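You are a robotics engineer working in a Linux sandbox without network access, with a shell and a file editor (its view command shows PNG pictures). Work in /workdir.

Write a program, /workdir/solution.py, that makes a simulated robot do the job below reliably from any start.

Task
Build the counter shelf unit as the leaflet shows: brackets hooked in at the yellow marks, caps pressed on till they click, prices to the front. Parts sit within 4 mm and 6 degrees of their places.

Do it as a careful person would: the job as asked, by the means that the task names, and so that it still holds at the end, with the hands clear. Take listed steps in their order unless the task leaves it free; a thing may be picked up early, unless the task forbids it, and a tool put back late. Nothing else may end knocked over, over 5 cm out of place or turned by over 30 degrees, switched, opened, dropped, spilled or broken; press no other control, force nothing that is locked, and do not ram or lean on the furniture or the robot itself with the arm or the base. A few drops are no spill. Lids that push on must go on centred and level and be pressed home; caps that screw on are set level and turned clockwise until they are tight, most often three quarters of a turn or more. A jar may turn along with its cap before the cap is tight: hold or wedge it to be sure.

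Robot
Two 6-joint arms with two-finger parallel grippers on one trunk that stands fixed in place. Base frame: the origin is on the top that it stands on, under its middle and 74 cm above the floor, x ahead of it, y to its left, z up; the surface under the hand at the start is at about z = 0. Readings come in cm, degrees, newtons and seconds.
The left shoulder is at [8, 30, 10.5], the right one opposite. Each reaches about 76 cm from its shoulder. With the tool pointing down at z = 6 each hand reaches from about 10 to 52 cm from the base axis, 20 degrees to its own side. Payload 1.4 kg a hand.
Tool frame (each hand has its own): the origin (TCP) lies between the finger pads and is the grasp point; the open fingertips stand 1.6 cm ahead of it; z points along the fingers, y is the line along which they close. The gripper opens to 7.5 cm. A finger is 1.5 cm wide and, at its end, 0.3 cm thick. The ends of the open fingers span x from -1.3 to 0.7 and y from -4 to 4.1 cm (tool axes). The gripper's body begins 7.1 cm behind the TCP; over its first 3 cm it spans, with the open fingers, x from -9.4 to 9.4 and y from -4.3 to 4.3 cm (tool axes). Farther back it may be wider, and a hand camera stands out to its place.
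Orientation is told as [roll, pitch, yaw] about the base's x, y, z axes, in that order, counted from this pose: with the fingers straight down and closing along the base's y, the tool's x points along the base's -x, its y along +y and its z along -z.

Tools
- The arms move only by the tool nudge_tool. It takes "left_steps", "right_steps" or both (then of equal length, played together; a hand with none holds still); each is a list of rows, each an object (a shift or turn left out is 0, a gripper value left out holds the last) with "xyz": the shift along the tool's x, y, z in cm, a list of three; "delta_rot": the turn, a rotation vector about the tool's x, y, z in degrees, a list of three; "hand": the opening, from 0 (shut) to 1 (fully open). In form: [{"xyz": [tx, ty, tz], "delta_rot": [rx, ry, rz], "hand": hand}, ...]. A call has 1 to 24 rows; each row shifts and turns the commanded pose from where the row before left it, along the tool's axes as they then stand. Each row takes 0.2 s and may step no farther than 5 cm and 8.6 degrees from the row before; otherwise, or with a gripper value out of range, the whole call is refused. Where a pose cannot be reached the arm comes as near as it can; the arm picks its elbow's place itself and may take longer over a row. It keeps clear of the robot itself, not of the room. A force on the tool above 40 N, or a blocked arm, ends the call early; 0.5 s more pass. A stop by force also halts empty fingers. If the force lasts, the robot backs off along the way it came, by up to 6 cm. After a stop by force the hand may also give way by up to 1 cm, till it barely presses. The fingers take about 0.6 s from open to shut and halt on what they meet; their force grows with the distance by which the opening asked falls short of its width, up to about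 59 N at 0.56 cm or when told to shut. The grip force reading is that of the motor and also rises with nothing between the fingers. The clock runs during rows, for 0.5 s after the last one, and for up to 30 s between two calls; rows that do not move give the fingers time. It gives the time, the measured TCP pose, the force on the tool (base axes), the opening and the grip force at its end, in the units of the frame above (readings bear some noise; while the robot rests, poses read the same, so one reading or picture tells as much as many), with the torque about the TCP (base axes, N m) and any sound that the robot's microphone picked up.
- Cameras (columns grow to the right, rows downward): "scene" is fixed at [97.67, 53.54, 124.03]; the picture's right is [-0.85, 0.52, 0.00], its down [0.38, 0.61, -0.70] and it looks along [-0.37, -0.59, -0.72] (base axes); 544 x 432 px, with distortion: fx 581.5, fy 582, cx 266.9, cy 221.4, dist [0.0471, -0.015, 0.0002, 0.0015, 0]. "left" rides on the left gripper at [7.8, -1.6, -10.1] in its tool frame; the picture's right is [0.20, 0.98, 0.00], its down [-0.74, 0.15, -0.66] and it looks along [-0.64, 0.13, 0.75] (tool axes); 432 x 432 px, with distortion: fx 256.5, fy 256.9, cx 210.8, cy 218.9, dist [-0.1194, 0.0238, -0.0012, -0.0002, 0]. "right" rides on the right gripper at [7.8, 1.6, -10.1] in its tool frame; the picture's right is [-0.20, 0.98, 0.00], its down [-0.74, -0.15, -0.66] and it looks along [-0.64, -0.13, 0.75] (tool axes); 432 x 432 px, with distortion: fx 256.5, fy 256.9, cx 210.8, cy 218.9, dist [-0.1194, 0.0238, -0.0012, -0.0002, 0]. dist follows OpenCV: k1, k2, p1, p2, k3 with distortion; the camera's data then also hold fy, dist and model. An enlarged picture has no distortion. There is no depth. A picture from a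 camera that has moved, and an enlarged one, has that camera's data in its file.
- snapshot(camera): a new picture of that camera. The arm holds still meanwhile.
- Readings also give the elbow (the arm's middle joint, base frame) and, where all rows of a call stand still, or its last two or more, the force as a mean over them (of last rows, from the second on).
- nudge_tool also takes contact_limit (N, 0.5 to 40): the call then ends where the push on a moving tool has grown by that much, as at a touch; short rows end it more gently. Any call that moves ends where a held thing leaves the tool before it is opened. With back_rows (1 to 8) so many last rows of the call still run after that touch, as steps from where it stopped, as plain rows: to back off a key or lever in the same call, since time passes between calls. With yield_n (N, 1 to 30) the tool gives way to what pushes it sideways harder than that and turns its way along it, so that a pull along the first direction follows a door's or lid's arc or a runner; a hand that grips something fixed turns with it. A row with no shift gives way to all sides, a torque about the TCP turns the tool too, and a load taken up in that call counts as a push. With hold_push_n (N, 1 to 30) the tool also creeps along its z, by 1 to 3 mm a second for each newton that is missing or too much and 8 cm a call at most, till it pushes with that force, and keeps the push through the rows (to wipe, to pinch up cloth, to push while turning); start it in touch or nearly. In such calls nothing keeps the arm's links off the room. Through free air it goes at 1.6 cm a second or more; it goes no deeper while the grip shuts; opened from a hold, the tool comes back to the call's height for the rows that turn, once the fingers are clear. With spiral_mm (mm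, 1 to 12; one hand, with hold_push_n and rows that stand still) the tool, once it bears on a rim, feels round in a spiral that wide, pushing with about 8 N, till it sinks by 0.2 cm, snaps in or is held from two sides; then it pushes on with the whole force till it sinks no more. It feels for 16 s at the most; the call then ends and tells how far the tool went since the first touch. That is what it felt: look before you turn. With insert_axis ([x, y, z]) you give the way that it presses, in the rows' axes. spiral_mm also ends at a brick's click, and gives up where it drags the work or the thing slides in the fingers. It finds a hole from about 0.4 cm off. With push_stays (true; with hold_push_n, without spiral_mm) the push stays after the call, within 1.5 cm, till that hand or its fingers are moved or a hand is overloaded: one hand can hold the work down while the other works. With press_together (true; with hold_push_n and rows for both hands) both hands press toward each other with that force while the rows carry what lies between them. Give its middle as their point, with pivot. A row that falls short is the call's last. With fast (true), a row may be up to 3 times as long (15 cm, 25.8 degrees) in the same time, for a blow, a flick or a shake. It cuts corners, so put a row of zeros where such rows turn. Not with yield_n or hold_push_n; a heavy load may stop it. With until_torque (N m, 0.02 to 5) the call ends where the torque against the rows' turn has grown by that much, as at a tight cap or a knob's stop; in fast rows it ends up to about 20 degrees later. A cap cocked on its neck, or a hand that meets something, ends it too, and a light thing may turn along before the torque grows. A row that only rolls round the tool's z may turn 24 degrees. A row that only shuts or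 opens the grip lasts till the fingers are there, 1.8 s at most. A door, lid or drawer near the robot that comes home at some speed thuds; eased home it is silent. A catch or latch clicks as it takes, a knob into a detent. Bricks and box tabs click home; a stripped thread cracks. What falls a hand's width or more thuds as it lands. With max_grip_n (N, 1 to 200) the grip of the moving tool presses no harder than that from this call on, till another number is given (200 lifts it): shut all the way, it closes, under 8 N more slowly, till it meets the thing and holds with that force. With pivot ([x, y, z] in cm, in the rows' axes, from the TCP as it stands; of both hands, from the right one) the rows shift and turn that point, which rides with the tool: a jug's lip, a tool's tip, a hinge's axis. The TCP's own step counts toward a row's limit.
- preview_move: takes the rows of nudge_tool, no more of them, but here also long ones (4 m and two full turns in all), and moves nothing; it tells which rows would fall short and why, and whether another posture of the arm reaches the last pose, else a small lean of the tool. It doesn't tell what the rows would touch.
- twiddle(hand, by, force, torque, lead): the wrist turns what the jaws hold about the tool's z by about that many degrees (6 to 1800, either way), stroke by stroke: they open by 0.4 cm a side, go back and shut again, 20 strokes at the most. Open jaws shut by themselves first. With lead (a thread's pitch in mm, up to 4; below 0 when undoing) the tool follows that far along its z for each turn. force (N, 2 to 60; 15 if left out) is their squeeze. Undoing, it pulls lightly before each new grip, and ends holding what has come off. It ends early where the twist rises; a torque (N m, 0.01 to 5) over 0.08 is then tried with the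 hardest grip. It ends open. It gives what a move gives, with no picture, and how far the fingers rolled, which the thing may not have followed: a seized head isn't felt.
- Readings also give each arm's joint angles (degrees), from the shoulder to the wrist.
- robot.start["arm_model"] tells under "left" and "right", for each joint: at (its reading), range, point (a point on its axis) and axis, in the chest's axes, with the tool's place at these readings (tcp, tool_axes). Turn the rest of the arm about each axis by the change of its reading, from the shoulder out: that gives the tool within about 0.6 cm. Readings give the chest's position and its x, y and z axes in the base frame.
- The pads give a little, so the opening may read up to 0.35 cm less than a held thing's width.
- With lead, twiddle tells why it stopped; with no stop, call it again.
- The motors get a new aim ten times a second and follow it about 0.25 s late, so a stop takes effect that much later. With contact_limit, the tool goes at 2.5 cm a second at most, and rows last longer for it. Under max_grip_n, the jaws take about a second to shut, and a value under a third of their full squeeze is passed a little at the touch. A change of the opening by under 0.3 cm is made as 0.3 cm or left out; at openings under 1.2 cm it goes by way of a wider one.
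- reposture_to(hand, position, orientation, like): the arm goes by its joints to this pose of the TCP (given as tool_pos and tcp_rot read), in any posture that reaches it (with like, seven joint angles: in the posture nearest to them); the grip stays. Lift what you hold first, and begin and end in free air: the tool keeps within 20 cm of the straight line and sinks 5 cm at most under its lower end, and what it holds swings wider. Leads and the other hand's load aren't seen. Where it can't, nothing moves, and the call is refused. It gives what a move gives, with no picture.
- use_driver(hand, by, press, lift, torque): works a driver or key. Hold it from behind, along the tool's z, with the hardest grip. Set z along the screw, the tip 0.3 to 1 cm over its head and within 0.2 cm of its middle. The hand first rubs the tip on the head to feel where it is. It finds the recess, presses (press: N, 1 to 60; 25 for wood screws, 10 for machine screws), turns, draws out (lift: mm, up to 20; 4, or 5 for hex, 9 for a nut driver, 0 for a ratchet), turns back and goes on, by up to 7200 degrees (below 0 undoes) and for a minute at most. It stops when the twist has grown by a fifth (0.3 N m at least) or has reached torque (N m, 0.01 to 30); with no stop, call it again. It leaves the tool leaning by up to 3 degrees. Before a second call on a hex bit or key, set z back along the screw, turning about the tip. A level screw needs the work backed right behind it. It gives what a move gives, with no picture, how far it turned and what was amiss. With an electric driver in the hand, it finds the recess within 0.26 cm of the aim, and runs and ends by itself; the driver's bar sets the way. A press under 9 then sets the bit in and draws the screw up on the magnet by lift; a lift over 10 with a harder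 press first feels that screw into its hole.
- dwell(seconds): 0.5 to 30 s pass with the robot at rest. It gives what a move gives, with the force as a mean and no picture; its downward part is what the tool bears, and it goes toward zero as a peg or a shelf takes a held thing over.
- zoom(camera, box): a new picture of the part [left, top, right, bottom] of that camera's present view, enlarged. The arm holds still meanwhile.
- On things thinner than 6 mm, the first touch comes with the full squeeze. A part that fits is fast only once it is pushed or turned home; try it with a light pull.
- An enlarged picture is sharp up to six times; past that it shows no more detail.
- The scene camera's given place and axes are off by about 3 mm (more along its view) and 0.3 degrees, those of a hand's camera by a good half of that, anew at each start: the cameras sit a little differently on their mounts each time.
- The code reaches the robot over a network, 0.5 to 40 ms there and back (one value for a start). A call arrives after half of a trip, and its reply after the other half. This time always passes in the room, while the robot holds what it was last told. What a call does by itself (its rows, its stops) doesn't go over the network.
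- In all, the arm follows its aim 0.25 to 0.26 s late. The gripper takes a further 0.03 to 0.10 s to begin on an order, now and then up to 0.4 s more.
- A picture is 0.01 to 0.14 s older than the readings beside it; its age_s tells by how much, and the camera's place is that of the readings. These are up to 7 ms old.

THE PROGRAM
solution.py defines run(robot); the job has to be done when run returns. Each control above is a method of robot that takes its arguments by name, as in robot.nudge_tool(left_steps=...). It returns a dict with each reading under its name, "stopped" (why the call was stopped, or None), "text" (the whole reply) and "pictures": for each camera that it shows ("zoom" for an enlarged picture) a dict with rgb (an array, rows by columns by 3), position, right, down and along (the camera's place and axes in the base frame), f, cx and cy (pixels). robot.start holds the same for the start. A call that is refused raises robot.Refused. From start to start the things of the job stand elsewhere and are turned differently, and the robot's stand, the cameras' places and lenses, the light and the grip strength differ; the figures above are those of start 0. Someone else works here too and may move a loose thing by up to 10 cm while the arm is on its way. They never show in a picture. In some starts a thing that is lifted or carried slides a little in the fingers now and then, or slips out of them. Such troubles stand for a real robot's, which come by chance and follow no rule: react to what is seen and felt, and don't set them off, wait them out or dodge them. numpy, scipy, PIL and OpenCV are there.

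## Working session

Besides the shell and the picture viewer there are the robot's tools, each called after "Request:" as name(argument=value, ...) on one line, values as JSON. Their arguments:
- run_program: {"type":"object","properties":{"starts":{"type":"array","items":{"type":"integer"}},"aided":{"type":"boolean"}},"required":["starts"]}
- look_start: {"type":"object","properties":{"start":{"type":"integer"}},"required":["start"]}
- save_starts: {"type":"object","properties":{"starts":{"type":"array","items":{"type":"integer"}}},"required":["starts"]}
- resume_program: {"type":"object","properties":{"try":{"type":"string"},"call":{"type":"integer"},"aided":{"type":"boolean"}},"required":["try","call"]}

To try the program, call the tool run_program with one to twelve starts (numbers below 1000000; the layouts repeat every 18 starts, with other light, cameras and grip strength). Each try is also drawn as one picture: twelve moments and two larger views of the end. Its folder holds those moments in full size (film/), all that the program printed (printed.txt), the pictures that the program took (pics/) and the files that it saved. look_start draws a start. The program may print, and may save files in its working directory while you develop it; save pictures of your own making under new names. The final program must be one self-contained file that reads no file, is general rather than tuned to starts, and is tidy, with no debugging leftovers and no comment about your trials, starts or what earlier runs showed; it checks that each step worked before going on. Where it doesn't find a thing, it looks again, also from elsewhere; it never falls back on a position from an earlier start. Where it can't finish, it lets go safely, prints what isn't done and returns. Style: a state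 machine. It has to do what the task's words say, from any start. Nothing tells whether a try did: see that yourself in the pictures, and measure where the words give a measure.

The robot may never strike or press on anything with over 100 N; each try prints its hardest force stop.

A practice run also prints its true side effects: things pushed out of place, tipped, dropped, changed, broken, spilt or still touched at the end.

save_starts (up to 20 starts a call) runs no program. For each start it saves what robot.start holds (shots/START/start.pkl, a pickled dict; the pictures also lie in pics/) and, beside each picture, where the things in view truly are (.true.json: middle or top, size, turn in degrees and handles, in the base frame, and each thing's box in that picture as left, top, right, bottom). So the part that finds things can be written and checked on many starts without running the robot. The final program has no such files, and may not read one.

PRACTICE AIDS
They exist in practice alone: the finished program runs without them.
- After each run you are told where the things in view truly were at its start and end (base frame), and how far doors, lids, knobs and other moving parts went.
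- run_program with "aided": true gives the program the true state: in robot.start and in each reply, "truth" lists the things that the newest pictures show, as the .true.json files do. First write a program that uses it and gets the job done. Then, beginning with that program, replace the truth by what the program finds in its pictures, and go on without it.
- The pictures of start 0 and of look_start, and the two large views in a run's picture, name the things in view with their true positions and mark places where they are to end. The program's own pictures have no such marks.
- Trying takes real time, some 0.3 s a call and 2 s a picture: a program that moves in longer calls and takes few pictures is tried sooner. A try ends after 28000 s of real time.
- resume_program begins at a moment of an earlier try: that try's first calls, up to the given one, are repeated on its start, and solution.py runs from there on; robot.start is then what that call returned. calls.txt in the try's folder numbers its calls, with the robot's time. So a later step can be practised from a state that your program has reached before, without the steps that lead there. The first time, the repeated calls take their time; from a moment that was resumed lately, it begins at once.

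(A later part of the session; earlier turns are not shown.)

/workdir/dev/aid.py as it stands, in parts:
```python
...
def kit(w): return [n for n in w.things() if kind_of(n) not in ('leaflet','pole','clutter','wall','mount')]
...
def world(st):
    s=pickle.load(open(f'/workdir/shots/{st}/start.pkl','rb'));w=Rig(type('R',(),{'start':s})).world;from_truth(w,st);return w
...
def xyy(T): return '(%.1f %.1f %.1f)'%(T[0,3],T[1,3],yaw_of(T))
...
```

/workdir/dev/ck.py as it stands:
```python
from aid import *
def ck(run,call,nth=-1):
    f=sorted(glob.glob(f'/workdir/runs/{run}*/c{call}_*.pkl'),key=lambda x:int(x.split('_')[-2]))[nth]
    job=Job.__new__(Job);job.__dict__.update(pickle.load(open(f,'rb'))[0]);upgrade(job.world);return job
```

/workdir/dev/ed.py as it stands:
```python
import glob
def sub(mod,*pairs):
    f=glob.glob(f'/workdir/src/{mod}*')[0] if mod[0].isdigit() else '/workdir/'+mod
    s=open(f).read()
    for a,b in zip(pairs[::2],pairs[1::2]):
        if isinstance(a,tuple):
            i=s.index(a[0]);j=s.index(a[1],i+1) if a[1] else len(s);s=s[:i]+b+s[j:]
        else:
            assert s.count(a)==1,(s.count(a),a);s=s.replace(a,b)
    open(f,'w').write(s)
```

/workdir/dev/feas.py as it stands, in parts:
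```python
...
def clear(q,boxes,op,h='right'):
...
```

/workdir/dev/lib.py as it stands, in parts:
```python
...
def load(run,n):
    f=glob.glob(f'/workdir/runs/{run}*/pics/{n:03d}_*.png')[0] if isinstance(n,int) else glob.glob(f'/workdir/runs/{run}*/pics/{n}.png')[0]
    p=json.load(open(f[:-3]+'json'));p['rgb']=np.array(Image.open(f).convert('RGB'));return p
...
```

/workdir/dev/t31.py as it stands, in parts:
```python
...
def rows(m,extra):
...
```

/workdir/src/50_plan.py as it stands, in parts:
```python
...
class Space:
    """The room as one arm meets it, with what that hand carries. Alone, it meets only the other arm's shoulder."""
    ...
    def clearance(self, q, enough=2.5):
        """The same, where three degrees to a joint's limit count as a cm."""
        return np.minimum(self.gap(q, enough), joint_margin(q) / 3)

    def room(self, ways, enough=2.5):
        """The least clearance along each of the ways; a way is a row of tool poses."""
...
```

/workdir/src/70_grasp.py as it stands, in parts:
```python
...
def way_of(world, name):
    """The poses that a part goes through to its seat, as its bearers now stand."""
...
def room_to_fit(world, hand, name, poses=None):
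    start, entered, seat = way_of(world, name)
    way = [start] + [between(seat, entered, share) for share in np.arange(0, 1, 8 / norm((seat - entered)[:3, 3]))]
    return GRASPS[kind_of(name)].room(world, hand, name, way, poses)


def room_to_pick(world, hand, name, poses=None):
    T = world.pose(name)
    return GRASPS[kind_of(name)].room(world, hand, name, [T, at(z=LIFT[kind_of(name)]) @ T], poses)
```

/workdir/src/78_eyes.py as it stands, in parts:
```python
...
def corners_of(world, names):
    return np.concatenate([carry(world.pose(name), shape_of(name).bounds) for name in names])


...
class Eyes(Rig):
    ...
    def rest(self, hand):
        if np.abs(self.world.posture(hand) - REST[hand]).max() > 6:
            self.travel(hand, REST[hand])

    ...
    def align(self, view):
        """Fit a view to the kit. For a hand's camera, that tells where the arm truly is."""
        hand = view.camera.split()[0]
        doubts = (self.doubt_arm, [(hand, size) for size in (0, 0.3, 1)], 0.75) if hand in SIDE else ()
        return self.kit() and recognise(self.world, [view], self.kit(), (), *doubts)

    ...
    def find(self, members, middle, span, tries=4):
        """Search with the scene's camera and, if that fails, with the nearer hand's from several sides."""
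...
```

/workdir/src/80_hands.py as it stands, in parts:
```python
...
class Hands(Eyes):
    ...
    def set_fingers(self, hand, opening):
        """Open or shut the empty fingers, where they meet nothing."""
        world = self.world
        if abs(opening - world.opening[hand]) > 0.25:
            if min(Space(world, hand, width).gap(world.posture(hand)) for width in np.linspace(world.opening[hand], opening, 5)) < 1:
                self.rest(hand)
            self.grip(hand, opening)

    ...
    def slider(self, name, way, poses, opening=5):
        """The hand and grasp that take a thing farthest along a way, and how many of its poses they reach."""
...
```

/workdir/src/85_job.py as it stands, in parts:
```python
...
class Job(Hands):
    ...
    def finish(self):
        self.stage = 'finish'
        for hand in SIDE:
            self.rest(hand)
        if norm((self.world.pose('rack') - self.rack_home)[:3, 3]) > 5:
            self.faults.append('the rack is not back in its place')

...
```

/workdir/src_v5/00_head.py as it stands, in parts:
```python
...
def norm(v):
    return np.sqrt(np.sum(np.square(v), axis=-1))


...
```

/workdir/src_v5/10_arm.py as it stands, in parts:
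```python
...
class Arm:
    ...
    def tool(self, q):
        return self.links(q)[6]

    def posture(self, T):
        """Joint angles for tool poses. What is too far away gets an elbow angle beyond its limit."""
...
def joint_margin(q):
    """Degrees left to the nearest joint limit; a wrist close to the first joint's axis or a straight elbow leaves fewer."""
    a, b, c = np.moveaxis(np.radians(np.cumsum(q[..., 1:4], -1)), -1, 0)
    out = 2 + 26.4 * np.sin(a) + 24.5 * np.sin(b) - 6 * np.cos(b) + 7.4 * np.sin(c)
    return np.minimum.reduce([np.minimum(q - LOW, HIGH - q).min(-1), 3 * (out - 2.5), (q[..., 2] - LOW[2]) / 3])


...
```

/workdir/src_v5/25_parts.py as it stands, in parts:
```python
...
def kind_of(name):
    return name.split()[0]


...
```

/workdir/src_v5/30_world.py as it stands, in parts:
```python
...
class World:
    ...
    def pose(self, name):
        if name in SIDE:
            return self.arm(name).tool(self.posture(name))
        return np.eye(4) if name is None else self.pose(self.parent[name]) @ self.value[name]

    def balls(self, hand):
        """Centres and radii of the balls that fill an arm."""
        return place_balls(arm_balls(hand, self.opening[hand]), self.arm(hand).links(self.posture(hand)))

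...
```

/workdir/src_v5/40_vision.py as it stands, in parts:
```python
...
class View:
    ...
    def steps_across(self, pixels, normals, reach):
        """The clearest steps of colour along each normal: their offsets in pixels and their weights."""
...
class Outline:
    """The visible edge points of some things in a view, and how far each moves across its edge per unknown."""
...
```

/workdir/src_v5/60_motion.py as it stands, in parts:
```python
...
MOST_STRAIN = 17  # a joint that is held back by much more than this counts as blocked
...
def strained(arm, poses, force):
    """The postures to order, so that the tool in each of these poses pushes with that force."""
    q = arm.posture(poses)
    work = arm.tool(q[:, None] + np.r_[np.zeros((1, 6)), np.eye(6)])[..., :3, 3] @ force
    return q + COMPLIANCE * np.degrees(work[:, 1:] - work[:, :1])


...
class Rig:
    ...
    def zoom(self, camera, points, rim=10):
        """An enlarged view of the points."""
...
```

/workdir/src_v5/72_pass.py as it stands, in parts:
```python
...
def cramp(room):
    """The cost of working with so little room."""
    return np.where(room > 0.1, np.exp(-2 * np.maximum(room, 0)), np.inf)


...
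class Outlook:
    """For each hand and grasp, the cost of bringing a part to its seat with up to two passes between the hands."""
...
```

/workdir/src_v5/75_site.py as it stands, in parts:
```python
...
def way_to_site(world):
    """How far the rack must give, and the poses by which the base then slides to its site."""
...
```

```bash
cd /workdir && cat > /tmp/t.py <<'E'
import sys;sys.path.insert(0,'/workdir/dev')
from ck import *
j=ck('064_start154',716);print([l for l in j.reply['text'].split('\n') if 'allow' in l])
s=pickle.load(open(sorted(glob.glob('/workdir/shots/*/start.pkl'))[0],'rb'));m=s['arm_model']['right'];print([(x['range']) for x in (m['joints'] if 'joints' in m else m.values()) if isinstance(x,dict)])
R=collections.defaultdict(list);n=0
for f in glob.glob('runs/064_*/c*_enter.pkl'):
    d=pickle.load(open(f,'rb'))[0];w=d['world'];nm=d['todo'][0];h=w.parent[nm]
    q=w.arm(h).posture(way_of(w,nm)@inv(w.value[nm]));R[nm].append((round(float(joint_margin(q).min())),round(float(room_to_fit(w,h,nm,inv(w.value[nm])[None])[0][0]),1)))
    if 'allow' in d['reply']['text']: print(f,d['order'][h].round(1))
for k in STEPS: print(k,sorted(R[k],key=lambda x:x[1])[:7])
E
python /tmp/t.py
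```

```text
["right joints allow a turn about the tool's z of: [80.0, -30.0]"]
[]
runs/064_start150/c374_33_enter.pkl [89.2  4.1 54.8 70.1 -0.3 -2.1]
runs/064_start150/c505_47_enter.pkl [ 82.3 -33.9  90.8  75.3  -6.   -7. ]
runs/064_start150/c686_70_enter.pkl [ 39.9  12.7 104.6  83.3 -18.7  32.6]
runs/064_start150/c445_40_enter.pkl [ 88.  -15.7  72.3  71.5  -1.4  -2.9]
runs/064_start150/c999_111_enter.pkl [ -6.7 -31.1 158.5 -36.5  71.  -93.1]
runs/064_start150/c598_59_enter.pkl [87.7  5.7 64.1 60.2 -2.  -3.3]
runs/064_start150/c263_19_enter.pkl [-70.4 -44.7 114.   61.2  13.2  11.7]
runs/064_start150/c1070_120_enter.pkl [-41.7 -26.7 112.2  38.3  42.5  24. ]
runs/064_start150/c934_102_enter.pkl [-46.9  11.8 125.5 -55.5  80.   80.5]
runs/064_start150/c756_79_enter.pkl [-41.7  10.   96.7  83.5   4.  -40.3]
runs/064_start150/c811_86_enter.pkl [ 70.8  26.8  62.6  81.5  -2.7 -21.1]
runs/064_start150/c209_12_enter.pkl [-83.8 -15.2 125.7  -4.2   4.2   0.4]
runs/064_start150/c313_26_enter.pkl [88.9  2.  57.4 70.2 -1.3 -2.7]
runs/064_start150/c1122_127_enter.pkl [-55.4  -4.6  78.   68.5  23.2  25.2]
runs/064_start150/c862_93_enter.pkl [-55.3 -11.8 112.4  41.5  22.9  24.3]
runs/064_start155/c211_14_enter.pkl [-72.3 -13.1 123.6  -0.2  19.7   2.4]
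runs/064_start155/c951_102_enter.pkl [-36.8  16.8  89.6  87.7   9.4 -38.1]
runs/064_start155/c1082_118_enter.pkl [-54.8  14.9  76.8  76.8  15.5  31.5]
runs/064_start155/c1129_125_enter.pkl [ 56.8 -15.4  94.6  84.4  22.2  56.5]
runs/064_start155/c1281_149_enter.pkl [-26.1 -18.3 105.8  51.3  60.2  36.7]
runs/064_start155/c456_42_enter.pkl [ 77.5   2.3  58.2  74.1 -10.8  -5.8]
runs/064_start155/c668_68_enter.pkl [ 78.1   7.   62.8  67.9 -10.1  -6. ]
runs/064_start155/c275_21_enter.pkl [-40.4 -44.3 118.9  60.6  44.4  29.8]
runs/064_start155/c700_74_enter.pkl [78.8  9.4 58.8 71.2 -8.9 -5.8]
runs/064_start155/c781_85_enter.pkl [ 32.7  12.4 101.   85.  -15.   33.7]
runs/064_start155/c1202_134_enter.pkl [ -9.9 -36.6 159.5 -26.8  52.6 -92.3]
runs/064_start155/c552_54_enter.pkl [-64.2 -18.4  81.3  71.3  23.2  14.2]
runs/064_start155/c852_94_enter.pkl [ -4.6  20.9 156.3 -83.6  85.8 -92.4]
runs/064_start155/c1330_156_enter.pkl [-46.4   4.8  67.9  76.6  33.6  30.9]
runs/064_start155/c1032_111_enter.pkl [-33.5 -17.1 132.1  18.5  53.5  29.3]
runs/064_start155/c618_61_enter.pkl [-76.4  21.9  41.   84.6  10.3   9.3]
runs/064_start155/c331_28_enter.pkl [ 76.9  -0.1  60.6  73.5 -11.9  -5.9]
runs/064_start153/c570_57_enter.pkl [78.9 16.1 48.9 75.8 -6.6 -9.1]
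runs/064_start153/c451_43_enter.pkl [-75.6 -12.6  70.8  73.5  12.9  11.4]
runs/064_start153/c786_84_enter.pkl [-31.8 -26.  136.6  16.8  55.2  34.6]
runs/064_start153/c640_66_enter.pkl [-43.1  38.9 112.7 -65.   80.  -90.2]
runs/064_start153/c847_91_enter.pkl [-61.1  18.4  70.5  80.2   7.5  30.2]
runs/064_start153/c326_29_enter.pkl [78.4  7.5 50.5 79.5 -8.  -9.2]
runs/064_start153/c715_75_enter.pkl [-36.3  17.8  91.2  86.5  13.4 -32.6]
runs/064_start153/c391_36_enter.pkl [78.8 11.8 40.8 82.7 -7.  -9.1]
runs/064_start153/c893_98_enter.pkl [ 59.8 -11.7  91.6  85.7  24.6  56.6]
runs/064_start153/c957_107_enter.pkl [ -6.2 -48.4 162.8 -27.9  54.1 -91.1]
runs/064_start153/c1076_125_enter.pkl [ 58.8  20.8  47.8  79.5 -19.  -26. ]
runs/064_start153/c515_50_enter.pkl [-81.9  15.8  48.9  72.5   6.8   8.3]
runs/064_start153/c214_15_enter.pkl [-78.7 -17.8 127.4  -8.2  13.3   4. ]
runs/064_start153/c1130_132_enter.pkl [-53.4   8.6  57.4  82.3  23.8  32.4]
runs/064_start153/c273_22_enter.pkl [-54.3 -43.  112.1  61.2  29.9  26. ]
runs/064_start154/c1158_128_enter.pkl [-30.  -20.8 106.7  47.   53.7  35.3]
runs/064_start154/c527_52_enter.pkl [ 61.5 -28.8  85.6  83.8 -18.3 -26.2]
runs/064_start154/c470_45_enter.pkl [ 74.3 -15.4  71.8  74.3 -12.6 -15.2]
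runs/064_start154/c1018_110_enter.pkl [ 59.6 -14.8  93.5  82.3  24.1  51.6]
runs/064_start154/c776_78_enter.pkl [ 34.5  12.4  98.   84.6 -13.5  28. ]
runs/064_start154/c707_70_enter.pkl [ 32.2  17.2  94.8  87.7 -16.5  25.1]
runs/064_start154/c346_31_enter.pkl [ 79.3   0.8  58.5  71.4  -8.7 -11.6]
runs/064_start154/c915_96_enter.pkl [-36.  -20.4 136.   10.5  49.   27.8]
runs/064_start154/c232_17_enter.pkl [-76.2 -12.1 122.8  -3.9  13.    4.6]
runs/064_start154/c844_87_enter.pkl [-37.8  18.4  87.1  86.    5.7 -36.4]
runs/064_start154/c971_103_enter.pkl [-50.2  -4.8 106.3  42.5  27.7  29.8]
runs/064_start154/c1209_135_enter.pkl [-51.    7.5  62.3  78.5  25.4  30.9]
runs/064_start154/c1083_119_enter.pkl [-13.  -40.9 160.9 -28.4  46.2 -91.3]
runs/064_start154/c574_59_enter.pkl [ 78.9   4.9  64.7  62.4  -9.3 -10.8]
runs/064_start154/c413_38_enter.pkl [ 79.6   3.8  54.5  72.7  -8.2 -11.4]
runs/064_start154/c290_24_enter.pkl [-54.1 -40.  112.2  61.9  26.9  24.4]
runs/064_start149/c382_25_enter.pkl [-75.1 -57.1 121.3  51.5  14.    8.1]
runs/064_start149/c777_71_enter.pkl [ 42.2   6.  106.3  82.1 -13.8  44. ]
runs/064_start149/c1265_130_enter.pkl [-31.3 -30.6 106.4  55.5  53.9  36.3]
runs/064_start149/c902_87_enter.pkl [ 70.8  29.   58.9  86.   -1.2 -15.3]
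runs/064_start149/c507_39_enter.pkl [89.9  6.3 52.7 72.1  2.9  3.6]
runs/064_start149/c1186_121_enter.pkl [-38.6 -30.7 112.2  42.4  48.8  28.4]
runs/064_start149/c1112_112_enter.pkl [ -4.1 -37.6 157.7 -27.8  78.3 -87. ]
runs/064_start149/c440_32_enter.pkl [90.1  3.9 55.1 72.   2.7  3.7]
runs/064_start149/c956_94_enter.pkl [-50.6 -25.1 126.4  29.4  34.6  25.9]
runs/064_start149/c318_18_enter.pkl [-88.5  -4.5  91.9  37.    3.4   2.2]
runs/064_start149/c634_53_enter.pkl [ 87.5 -34.   92.5  74.5   0.3   3.2]
runs/064_start149/c573_46_enter.pkl [ 90.5 -13.   70.7  73.1   3.3   4. ]
runs/064_start149/c685_60_enter.pkl [87.8 15.7 48.8 74.   0.2  2.8]
runs/064_start149/c843_80_enter.pkl [-41.4  10.9 100.3  83.9  13.4 -36.7]
runs/064_start149/c1025_103_enter.pkl [-46.6  18.4 113.6 -47.   75.7 -92.7]
runs/064_start159/c331_29_enter.pkl [75.9  4.6 54.9 78.2 -9.  -9.1]
runs/064_start159/c459_43_enter.pkl [ 68.8 -12.4  70.9  80.  -14.4 -14.4]
runs/064_start159/c226_15_enter.pkl [-77.6 -16.3 125.4  -5.3  11.9  -0.3]
runs/064_start159/c916_104_enter.pkl [ 55.6 -11.7  92.2  84.2  25.1  51.8]
runs/064_start159/c868_97_enter.pkl [-59.5  15.1  75.   76.3   9.1  26.2]
runs/064_start159/c395_36_enter.pkl [76.   5.5 55.  77.  -9.3 -9. ]
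runs/064_start159/c1054_122_enter.pkl [-28.7 -24.2 108.2  46.6  54.4  32.3]
runs/064_start159/c1127_131_enter.pkl [-51.5   3.7  66.1  75.3  24.3  26.7]
runs/064_start159/c982_113_enter.pkl [ -4.5 -35.3 158.6 -34.6  64.6 -94.5]
runs/064_start159/c815_90_enter.pkl [-32.6 -26.4 137.7  15.7  51.   28. ]
runs/064_start159/c279_22_enter.pkl [-57.  -43.  112.2  61.2  24.7  18.3]
runs/064_start159/c741_81_enter.pkl [-37.2  13.8  91.8  82.4   6.  -39.6]
runs/064_start159/c665_72_enter.pkl [-42.6  35.6 121.5 -70.9  66.8 -96.1]
runs/064_start159/c554_56_enter.pkl [-79.8  10.6  58.3  65.7   7.1   3.2]
runs/064_start159/c598_63_enter.pkl [77.5 16.2 49.1 79.6 -6.9 -9.6]
runs/064_start158/c374_33_enter.pkl [-81.4   7.5  51.1  71.4   8.5   3. ]
runs/064_start158/c490_47_enter.pkl [-82.1  20.   41.2  76.8   6.2   3.7]
runs/064_start158/c318_26_enter.pkl [-81.2   5.4  53.4  71.5   8.5   3.2]
runs/064_start158/c964_104_enter.pkl [ -8.3 -49.3 162.2 -27.8  54.  -93.3]
runs/064_start158/c611_63_enter.pkl [-42.5  38.5 114.3 -66.9  79.  -93.1]
runs/064_start158/c207_12_enter.pkl [-79.1 -16.3 125.4  -8.   12.3   0.4]
runs/064_start158/c259_19_enter.pkl [-62.7 -43.5 112.6  57.8  21.4  14.5]
runs/064_start158/c851_88_enter.pkl [-61.4  18.3  70.5  78.6   7.7  24.9]
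runs/064_start158/c435_40_enter.pkl [-77.2 -12.2  70.5  71.8  10.8   5.8]
runs/064_start158/c724_72_enter.pkl [-35.5  19.2  90.4  87.7  16.2 -36.1]
runs/064_start158/c1036_113_enter.pkl [-33.7 -24.7 108.9  40.5  52.3  29. ]
runs/064_start158/c791_81_enter.pkl [-33.2 -27.9 138.1  13.9  52.8  28.4]
runs/064_start158/c897_95_enter.pkl [ 56.7 -13.   92.9  84.2  25.2  53.5]
runs/064_start158/c545_54_enter.pkl [-62.3 -34.6  94.7  70.9  21.7  16.6]
runs/064_start158/c1090_120_enter.pkl [-54.6   8.   58.   79.7  22.7  26.6]
runs/064_start157/c1024_117_enter.pkl [ 53.    3.7  68.3  74.9 -22.7 -31.5]
runs/064_start157/c593_63_enter.pkl [-43.8  38.3 115.6 -70.4  74.8 -90.3]
runs/064_start157/c734_81_enter.pkl [-35.2 -30.1 139.7  12.5  48.1  31.4]
runs/064_start157/c199_12_enter.pkl [-82.  -17.  126.5  -8.9   6.    4. ]
runs/064_start157/c533_54_enter.pkl [ 78.4   8.   61.3  64.9 -10.2  -7.3]
runs/064_start157/c427_40_enter.pkl [ 74.7 -13.5  70.7  74.7 -12.  -11. ]
runs/064_start157/c786_88_enter.pkl [-52.4 -11.3 111.   37.2  25.5  28.8]
runs/064_start157/c831_95_enter.pkl [ 61.1 -12.6  91.8  83.1  25.7  57.3]
runs/064_start157/c483_47_enter.pkl [ 70.9 -29.9  88.3  79.   -3.9  -2.7]
runs/064_start157/c1079_124_enter.pkl [-52.   -3.3  75.2  65.3  26.   29.4]
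runs/064_start157/c251_19_enter.pkl [-64.6 -43.9 112.   58.1  18.5  19.3]
runs/064_start157/c901_104_enter.pkl [ -5.3 -40.4 160.1 -34.2  62.9 -90.3]
runs/064_start157/c304_26_enter.pkl [79.2  3.7 54.6 73.5 -8.3 -7.4]
runs/064_start157/c370_33_enter.pkl [79.7  5.9 52.6 73.3 -8.  -7.3]
runs/064_start157/c665_72_enter.pkl [-38.   15.1  94.7  83.7  11.  -34.1]
runs/064_start151/c367_28_enter.pkl [-67.8 -44.9 113.4  58.9  19.   12.1]
runs/064_start151/c267_17_enter.pkl [-81.6 -14.2 111.5  10.4  10.5   2.1]
runs/064_start151/c898_99_enter.pkl [-53.8 -12.  111.8  39.5  27.8  25.3]
runs/064_start151/c849_92_enter.pkl [-39.8 -29.  140.1  10.4  47.5  23.6]
runs/064_start151/c782_83_enter.pkl [-38.3  14.4  96.1  86.7  16.3 -37. ]
runs/064_start151/c590_56_enter.pkl [ 68.  -34.8  91.6  79.4 -17.2 -14.6]
runs/064_start151/c424_35_enter.pkl [83.8  5.6 50.5 79.4 -5.9 -2.5]
runs/064_start151/c718_74_enter.pkl [ 37.2   9.1 101.9  84.8 -14.6  36.1]
runs/064_start151/c966_108_enter.pkl [-43.5  23.6 109.5 -53.1  78.2 -99.6]
runs/064_start151/c539_49_enter.pkl [ 80.3 -15.7  72.   75.6  -9.3  -4.8]
runs/064_start151/c479_42_enter.pkl [84.3  2.5 56.3 72.9 -5.9 -2.1]
runs/064_start151/c1166_133_enter.pkl [-55.6   5.6  61.2  81.6  22.3  27.1]
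runs/064_start151/c638_63_enter.pkl [83.4 12.9 51.5 74.6 -7.2 -3.5]
runs/064_start151/c1037_117_enter.pkl [ -6.5 -43.8 161.8 -30.4  64.7 -92.4]
runs/064_start151/c300_21_enter.pkl [-81.5 -13.5 110.1  12.9  10.    2.2]
runs/064_start151/c1109_126_enter.pkl [-29.7 -31.7 116.9  37.4  58.5  28. ]
runs/064_start152/c618_56_enter.pkl [85.2  6.1 65.5 61.3 -3.8 -2.3]
runs/064_start152/c311_21_enter.pkl [-61.4 -43.8 112.8  66.3  24.4  23.4]
runs/064_start152/c1009_108_enter.pkl [ -6.1 -35.8 159.3 -29.6  68.1 -87.8]
runs/064_start152/c261_14_enter.pkl [-82.2 -17.1 126.6  -1.5  11.1   5. ]
runs/064_start152/c701_67_enter.pkl [ 40.1   6.5 103.7  84.8 -16.3  38.3]
runs/064_start152/c466_35_enter.pkl [87.   6.5 53.  73.9 -1.7 -1.1]
runs/064_start152/c819_83_enter.pkl [ 67.5  24.1  68.1  82.2  -5.2 -20.6]
runs/064_start152/c572_49_enter.pkl [ 85.  -40.   97.8  70.4  -2.9  -2.6]
runs/064_start152/c518_42_enter.pkl [ 87.4 -13.3  71.3  74.3  -1.2  -0.7]
runs/064_start152/c766_76_enter.pkl [-40.1  13.1  94.   86.2   7.  -32.9]
runs/064_start152/c940_99_enter.pkl [-44.8  22.3 109.7 -42.7  78.  -91.3]
runs/064_start152/c1158_126_enter.pkl [-48.9  -5.5  77.9  74.7  31.8  36.2]
runs/064_start152/c387_28_enter.pkl [87.   4.3 54.8 74.  -1.4 -1.3]
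runs/064_start152/c867_90_enter.pkl [-53.2 -10.5 111.4  44.6  29.3  32.1]
runs/064_start152/c1082_117_enter.pkl [-34.6 -24.5 109.1  48.2  53.8  36.3]
runs/064_start160/c953_116_enter.pkl [-10.6 -38.1 160.1 -30.6  49.4 -89.8]
runs/064_start160/c1084_132_enter.pkl [-51.    6.8  62.7  78.9  24.4  34.1]
runs/064_start160/c722_84_enter.pkl [-37.3  19.3  85.7  86.5   5.2 -33.6]
runs/064_start160/c793_93_enter.pkl [-32.7 -19.9 133.8  18.   51.8  35.2]
runs/064_start160/c258_21_enter.pkl [-51.2 -38.9 111.2  63.7  30.   29.6]
runs/064_start160/c1024_125_enter.pkl [-28.7 -19.4 105.5  49.2  55.2  39.4]
runs/064_start160/c587_66_enter.pkl [79.4 13.2 52.4 73.5 -5.5 -7.9]
runs/064_start160/c539_59_enter.pkl [ 69.2 -31.5  89.1  79.8  -3.3  -3.2]
runs/064_start160/c311_28_enter.pkl [78.8  2.2 57.6 73.1 -6.6 -6.9]
runs/064_start160/c886_107_enter.pkl [ 59.2 -13.7  93.2  83.6  26.3  56.4]
runs/064_start160/c654_75_enter.pkl [-45.2  33.2 130.8 -78.6  74.7  86. ]
runs/064_start160/c438_42_enter.pkl [ 74.  -14.   71.6  75.6 -10.1 -10.2]
runs/064_start160/c839_100_enter.pkl [-49.2  -5.4 106.7  43.2  28.3  32.8]
runs/064_start160/c200_14_enter.pkl [-75.  -14.4 124.4  -4.   15.1   5.9]
runs/064_start160/c378_35_enter.pkl [78.7  4.7 55.  73.4 -6.1 -6.8]
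upright 1 [(35, 1.2), (35, 1.3), (34, 2.5), (35, 2.5), (34, 2.5), (24, 2.5), (35, 2.5)]
upright 2 [(10, 0.9), (22, 2.5), (25, 2.5), (24, 2.5), (23, 2.5), (24, 2.5), (24, 2.5)]
panel 1 [(7, 0.1), (7, 0.5), (11, 0.5), (12, 0.6), (11, 0.6), (9, 0.7), (11, 0.7)]
panel 2 [(12, 1.4), (10, 1.4), (11, 1.4), (11, 1.4), (11, 1.5), (5, 1.5), (11, 1.5)]
panel 3 [(15, 2.0), (7, 2.2), (14, 2.4), (12, 2.4), (15, 2.5), (13, 2.5), (12, 2.5)]
cap 1 [(3, 1.1), (3, 1.4), (8, 1.6), (8, 1.6), (13, 1.7), (10, 1.7), (14, 1.7)]
cap 2 [(12, 1.6), (13, 1.6), (9, 1.6), (13, 1.6), (9, 1.6), (17, 1.6), (13, 1.6)]
bracket 1 [(0, 0.0), (4, 1.2), (4, 1.5), (4, 1.5), (5, 1.5), (7, 1.7), (6, 2.0)]
bracket 2 [(-1, -0.3), (1, 0.2), (2, 0.5), (3, 0.9), (3, 0.9), (3, 0.9), (3, 1.0)]
shelf 1 [(3, 1.0), (7, 2.2), (8, 2.5), (36, 2.5), (33, 2.5), (34, 2.5), (32, 2.5)]
rail 1 [(11, 1.5), (12, 1.5), (9, 1.5), (30, 1.6), (8, 1.6), (28, 1.6), (35, 1.6)]
bracket 3 [(2, 0.4), (2, 0.4), (2, 0.4), (1, 0.5), (-1, 0.5), (1, 0.5), (1, 0.5)]
bracket 4 [(12, 2.5), (11, 2.5), (8, 2.5), (10, 2.5), (10, 2.5), (12, 2.5), (9, 2.5)]
shelf 2 [(32, 2.4), (30, 2.5), (28, 2.5), (8, 2.5), (29, 2.5), (30, 2.5), (29, 2.5)]
rail 2 [(19, 1.5), (18, 1.5), (11, 1.6), (5, 1.6), (9, 1.6), (28, 1.6), (12, 1.6)]
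```

```bash
cd /workdir && cat > /tmp/e.py <<'E'
import sys; sys.path.insert(0,'/workdir/dev')
from ed import sub
sub('10', '''*wrist], -1)) - self.zeros
''', '''*wrist], -1)) - self.zeros

    def off_stops(self, q):
        """The posture with the wrist kept off its stops, and the first three joints keeping the tool in its place."""
        inside = q.clip(LOW + 1, HIGH - 1)
        places = self.tool(inside + np.eye(4, 6, -1))[:, :3, 3]
        slopes = places[1:] - places[0]
        inside[:3] += slopes @ np.linalg.solve(slopes.T @ slopes + 0.003 * np.eye(3), self.tool(q)[:3, 3] - places[0])
        return inside
''')
sub('60', "for q, push in zip(rows, pushes):", "for q, push in zip(map(world.arm(hand).off_stops, rows), pushes):",
 "path.clip(LOW, HIGH), pace", "path, pace", "MOST_LAG = 3 ", "MOST_LAG = 3.5 ")
sub('25', "'upright': 2.0, 'panel': 0.5, 'cap': 0.1, 'bracket': 0.4, 'shelf': 1.0,", "'upright': 2.6, 'panel': 0.7, 'cap': 0.1, 'bracket': 0.5, 'shelf': 1.5,")
sub('70', "[:, :2]) / GRIP_TORQUE) ** 4", "[:, :2]) / GRIP_TORQUE) ** 4 / 4")
sub('40', "record + 0.05", "record + 0.07")
sub('80', '''    """What the hands can do with a thing."""
''', '''    """What the hands can do with a thing."""

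    def __init__(self, robot):
        super().__init__(robot)
        self.tried, self.failed = [], []  # hand and grasp: the latest one, and those that led to trouble

    def distrust(self, hand, grasps):
        """How much each of the grasps is like those that have led to trouble."""
        marks = np.array([(0, 0, 0, 1), (8, 0, -10, 1)]).T
        return sum(np.exp(-(((grasps - grasp) @ marks) ** 2).sum((1, 2)) / 30) for other, grasp in self.failed if other == hand)
''', '''        world = self.world
        self.set_fingers(hand, GRASPS''', '''        world, self.tried = self.world, [(hand, grasp)]
        self.set_fingers(hand, GRASPS''',
 "merit = fine.sum(0) + ((0.4", "merit = fine.sum(0) * 0.6 ** self.distrust(hand, poses) + ((0.4")
sub('85', '''            print(f'{state.__name__}: {trouble}')
''', '''            print(f'{state.__name__}: {trouble}')
            self.tried, self.failed = [], self.failed + self.tried
''', ('''        self.stage, self.outlook, options = 'pick',''', '''        if np.isinf(cost):'''),
'''        self.stage, likes = 'pick', [other for other in self.todo if kind_of(other) == kind_of(name)]
        picks = {(other, hand): cramp(room_to_pick(world, hand, other)[0]) + 0.15 * self.distrust(hand, GRASPS[kind_of(name)].poses)
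                 for other in likes for hand in SIDE}
        for breadth in (50, 150, 400):
            self.outlook = Outlook(world, name, breadth)
            totals = {(other, hand): costs + self.outlook.costs[hand] for (other, hand), costs in picks.items()}
            cost, (other, hand), k = min((costs.min(), pick, costs.argmin()) for pick, costs in totals.items())
            if cost < 1.3:
                break
''', '''        self.visits.clear()
''', '''        self.visits.clear()
        self.failed.clear()
''', '''> 3:
            return self.pick
''', '''> 3:
            self.failed.clear()
            return self.pick
''')
E
python /tmp/e.py; cat > /tmp/t.py <<'E'
import sys;sys.path.insert(0,'/workdir/dev')
from ck import *
j=ck('064_start156',93);w=j.world;j.failed=[];j.rest=lambda h:None
way=[w.pose('base')]+way_to_site(w)[1];print(len(way))
for i in range(5):
    h,g,c=j.slider('base',way,GRASPS['base'].poses);G=GRASPS['base'];q=w.arm(h).posture(w.pose('base')@g)
    b=Space(w,h,6.6,j.kit()+['leaflet'],alone=True,floor=-10);b.arm=RECKONED[h]
    print(h,G.rows[np.abs(G.poses-g).sum((1,2)).argmin()],c,b.gap(q).round(1));j.failed.append((h,g))
print(w.joints['right'].round(),w.balls('right')[0][:3],w.balls('right')[1][:3])
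a=w.arm('right');q=np.array([32,18,96,90.,-16,25]);print(a.off_stops(q),(a.tool(q)-a.tool(a.off_stops(q)))[:3,3])
E
python /tmp/t.py
```

```text
18
left [ -6.24  11.5    3.7    0.   270.    60.  ] 18 [-0.8]
right [ -6.24  11.5    3.7    0.    90.   -10.  ] 16 [0.3]
left [ -6.24  11.5    3.7    0.   270.    60.  ] 18 [-0.8]
right [ -6.24  11.5    3.7    0.    90.   -10.  ] 16 [0.3]
right [ -6.24  11.5    3.7    0.    90.   -30.  ] 10 [1.2]
[-15. -20.  80.  59.   1.   0.] [[  7.54 -30.28  10.58]
 [  5.82 -29.87  15.25]
 [  4.9  -29.65  17.74]] [4.6 3.2 3.2]
[ 32.02  14.97  98.34  87.   -16.    25.  ] [-0.01 -0.01  0.07]
```

```bash
cd /workdir && cat > /tmp/e.py <<'E'
import sys; sys.path.insert(0,'/workdir/dev')
from ed import sub
sub('80', ('''            orders, harder = (np.array''', '''            room = np.minimum(room, [body.gap'''),
'''            plain, orders, harder = (np.array([strained(arm, T @ poses, size * force) for T, force in zip(way, [forces[0], *forces])])
                                     for size in (0, 1, 1.5))
            room[0] = np.minimum(room[0], body.gap(plain[0]) + 0.4)
            strain = np.abs(orders - plain).max(-1)
            fine = np.minimum.accumulate((room > 0.4) & (strain < MOST_STRAIN) & [body.clearance(q) > 0.3 for q in orders])
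''')
E
python /tmp/e.py; grep -n "def strained" -A8 src/60_motion.py; cat > /tmp/t.py <<'E'
import sys;sys.path.insert(0,'/workdir/dev')
from ck import *
for d in sorted(glob.glob('runs/064_*')+glob.glob('runs/057_*')+glob.glob('runs/063_*')):
    cs=sorted(int(f.split('/c')[-1].split('_')[0]) for f in glob.glob(d+'/c*_movebase.pkl'))
    if not cs: continue
    j=ck(d.split('/')[1],cs[0],0);w=j.world;j.failed=[];j.rest=lambda h:None
    way=[w.pose('base')]+way_to_site(w)[1]
    h,g,c=j.slider('base',way,GRASPS['base'].poses);G=GRASPS['base'];print(d[-3:],int(d[-3:])%18,xyy(w.pose('base')),h,G.rows[np.abs(G.poses-g).sum((1,2)).argmin()][[1,4,5]],c,len(way))
E
python /tmp/t.py
```

```text
33:def strained(arm, poses, force):
34-    """The postures to order, so that the tool in each of these poses pushes with that force."""
35-    q = arm.posture(poses)
36-    work = arm.tool(q[:, None] + np.r_[np.zeros((1, 6)), np.eye(6)])[..., :3, 3] @ force
37-    return q + COMPLIANCE * np.degrees(work[:, 1:] - work[:, :1])
38-
39-
40-def force_at(point, force):
41-    return np.r_[np.cross(point, force), force]
128 2 (27.9 -26.5 0.0) left [  4. 270.  50.] 15 15
129 3 (22.8 -41.4 -0.1) right [-11.5 270.   40. ] 7 20
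131 5 (22.9 -41.6 0.2) right [-11.5 270.   40. ] 7 20
133 7 (27.8 -31.6 -0.2) left [ 11.5 270.   50. ] 17 17
134 8 (22.9 -36.5 -0.0) left [ 11.5 270.   60. ] 16 18
135 9 (27.8 -21.5 -0.1) left [  4. 270.  40.] 12 12
138 12 (22.9 -36.5 -0.0) right [ 11.5  90.  -10. ] 16 18
140 14 (27.8 -21.6 0.1) right [  4.  90. -10.] 12 12
141 15 (27.9 -26.6 -0.0) right [ 8. 90.  0.] 14 14
142 16 (26.5 -31.4 -0.9) left [ 11.5 270.   50. ] 16 16
143 17 (27.9 -36.5 0.2) right [ 11.5  90.  -20. ] 15 19
144 0 (32.8 -36.4 -0.1) left [  8. 270.  50.] 18 18
145 1 (25.9 -36.5 -91.3) right [  0.  90. -10.] 19 19
146 2 (27.7 -26.6 -0.2) right [  8.  90. -10.] 14 14
147 3 (22.9 -41.5 0.1) right [-11.5 270.   40. ] 7 20
148 4 (27.9 -31.7 -0.1) right [11.5 90.   0. ] 16 16
149 5 (22.8 -41.6 -0.1) right [-11.5 270.   30. ] 8 20
150 6 (23.8 -36.1 0.7) left [ 11.5 270.   60. ] 17 17
151 7 (27.9 -31.6 0.1) left [ 11.5 270.   50. ] 17 17
152 8 (22.8 -36.6 0.2) left [ 11.5 270.   60. ] 16 18
153 9 (27.9 -21.5 -0.1) left [  4. 270.  50.] 12 12
154 10 (27.4 -31.0 1.7) left [ 11.5 270.   50. ] 16 16
155 11 (27.7 -26.4 -0.5) left [  8. 270.  50.] 14 14
156 12 (22.7 -36.4 -0.2) right [ 11.5  90.  -10. ] 16 18
157 13 (27.8 -36.4 -0.1) right [11.5 90.   0. ] 18 18
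158 14 (27.8 -21.6 0.0) right [  4.  90. -10.] 12 12
159 15 (27.9 -26.6 0.1) right [  4.  90. -10.] 15 15
160 16 (26.5 -31.3 -0.6) left [  8. 270.  50.] 15 15
```

```bash
cd /workdir && grep -h "^FAILED" runs/05[6-9]_*/log.txt runs/06*/log.txt | cut -c1-250; cat > /tmp/e.py <<'E'
import sys; sys.path.insert(0,'/workdir/dev')
from ed import sub
sub('40', '''def recognise(''', '''def is_missing(world, view, names):
    """Whether a view lacks the edges that some things should show in it."""
    outline = Outline(world, view, names, 3)
    if len(outline.points) <= 10:
        return False
    places, weights = view.steps_across(outline.pixels, outline.normals, 3)
    return ((weights * (np.abs(places) < 1.2)).max(1) > 0.15).mean() < 0.55


def recognise(''')
sub('78', ('''            outline = Outline(world, view, members, 3)''', None), '''            if is_missing(world, view, members):
                self.find(members, world.pose(name)[:3, 3], 14, tries=1)
''')
sub('85', ('''    def finish(self):''', '''            self.faults.append('the rack'''), '''    def finish(self):
        """Draw the arms clear and look the whole unit over."""
        world, self.stage = self.world, 'finish'
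        for hand in SIDE:
            self.rest(hand)
        view = self.zoom('scene', corners_of(world, STEPS))
        self.align(view)
        self.faults = [f'the {name} is no longer seen on its seat' for name in STEPS if is_missing(world, view, [name])]
        if norm((world.pose('rack') - self.rack_home)[:3, 3]) > 5:
''')
E
python /tmp/e.py; ./sol "" && echo ok
```

```text
ok
```

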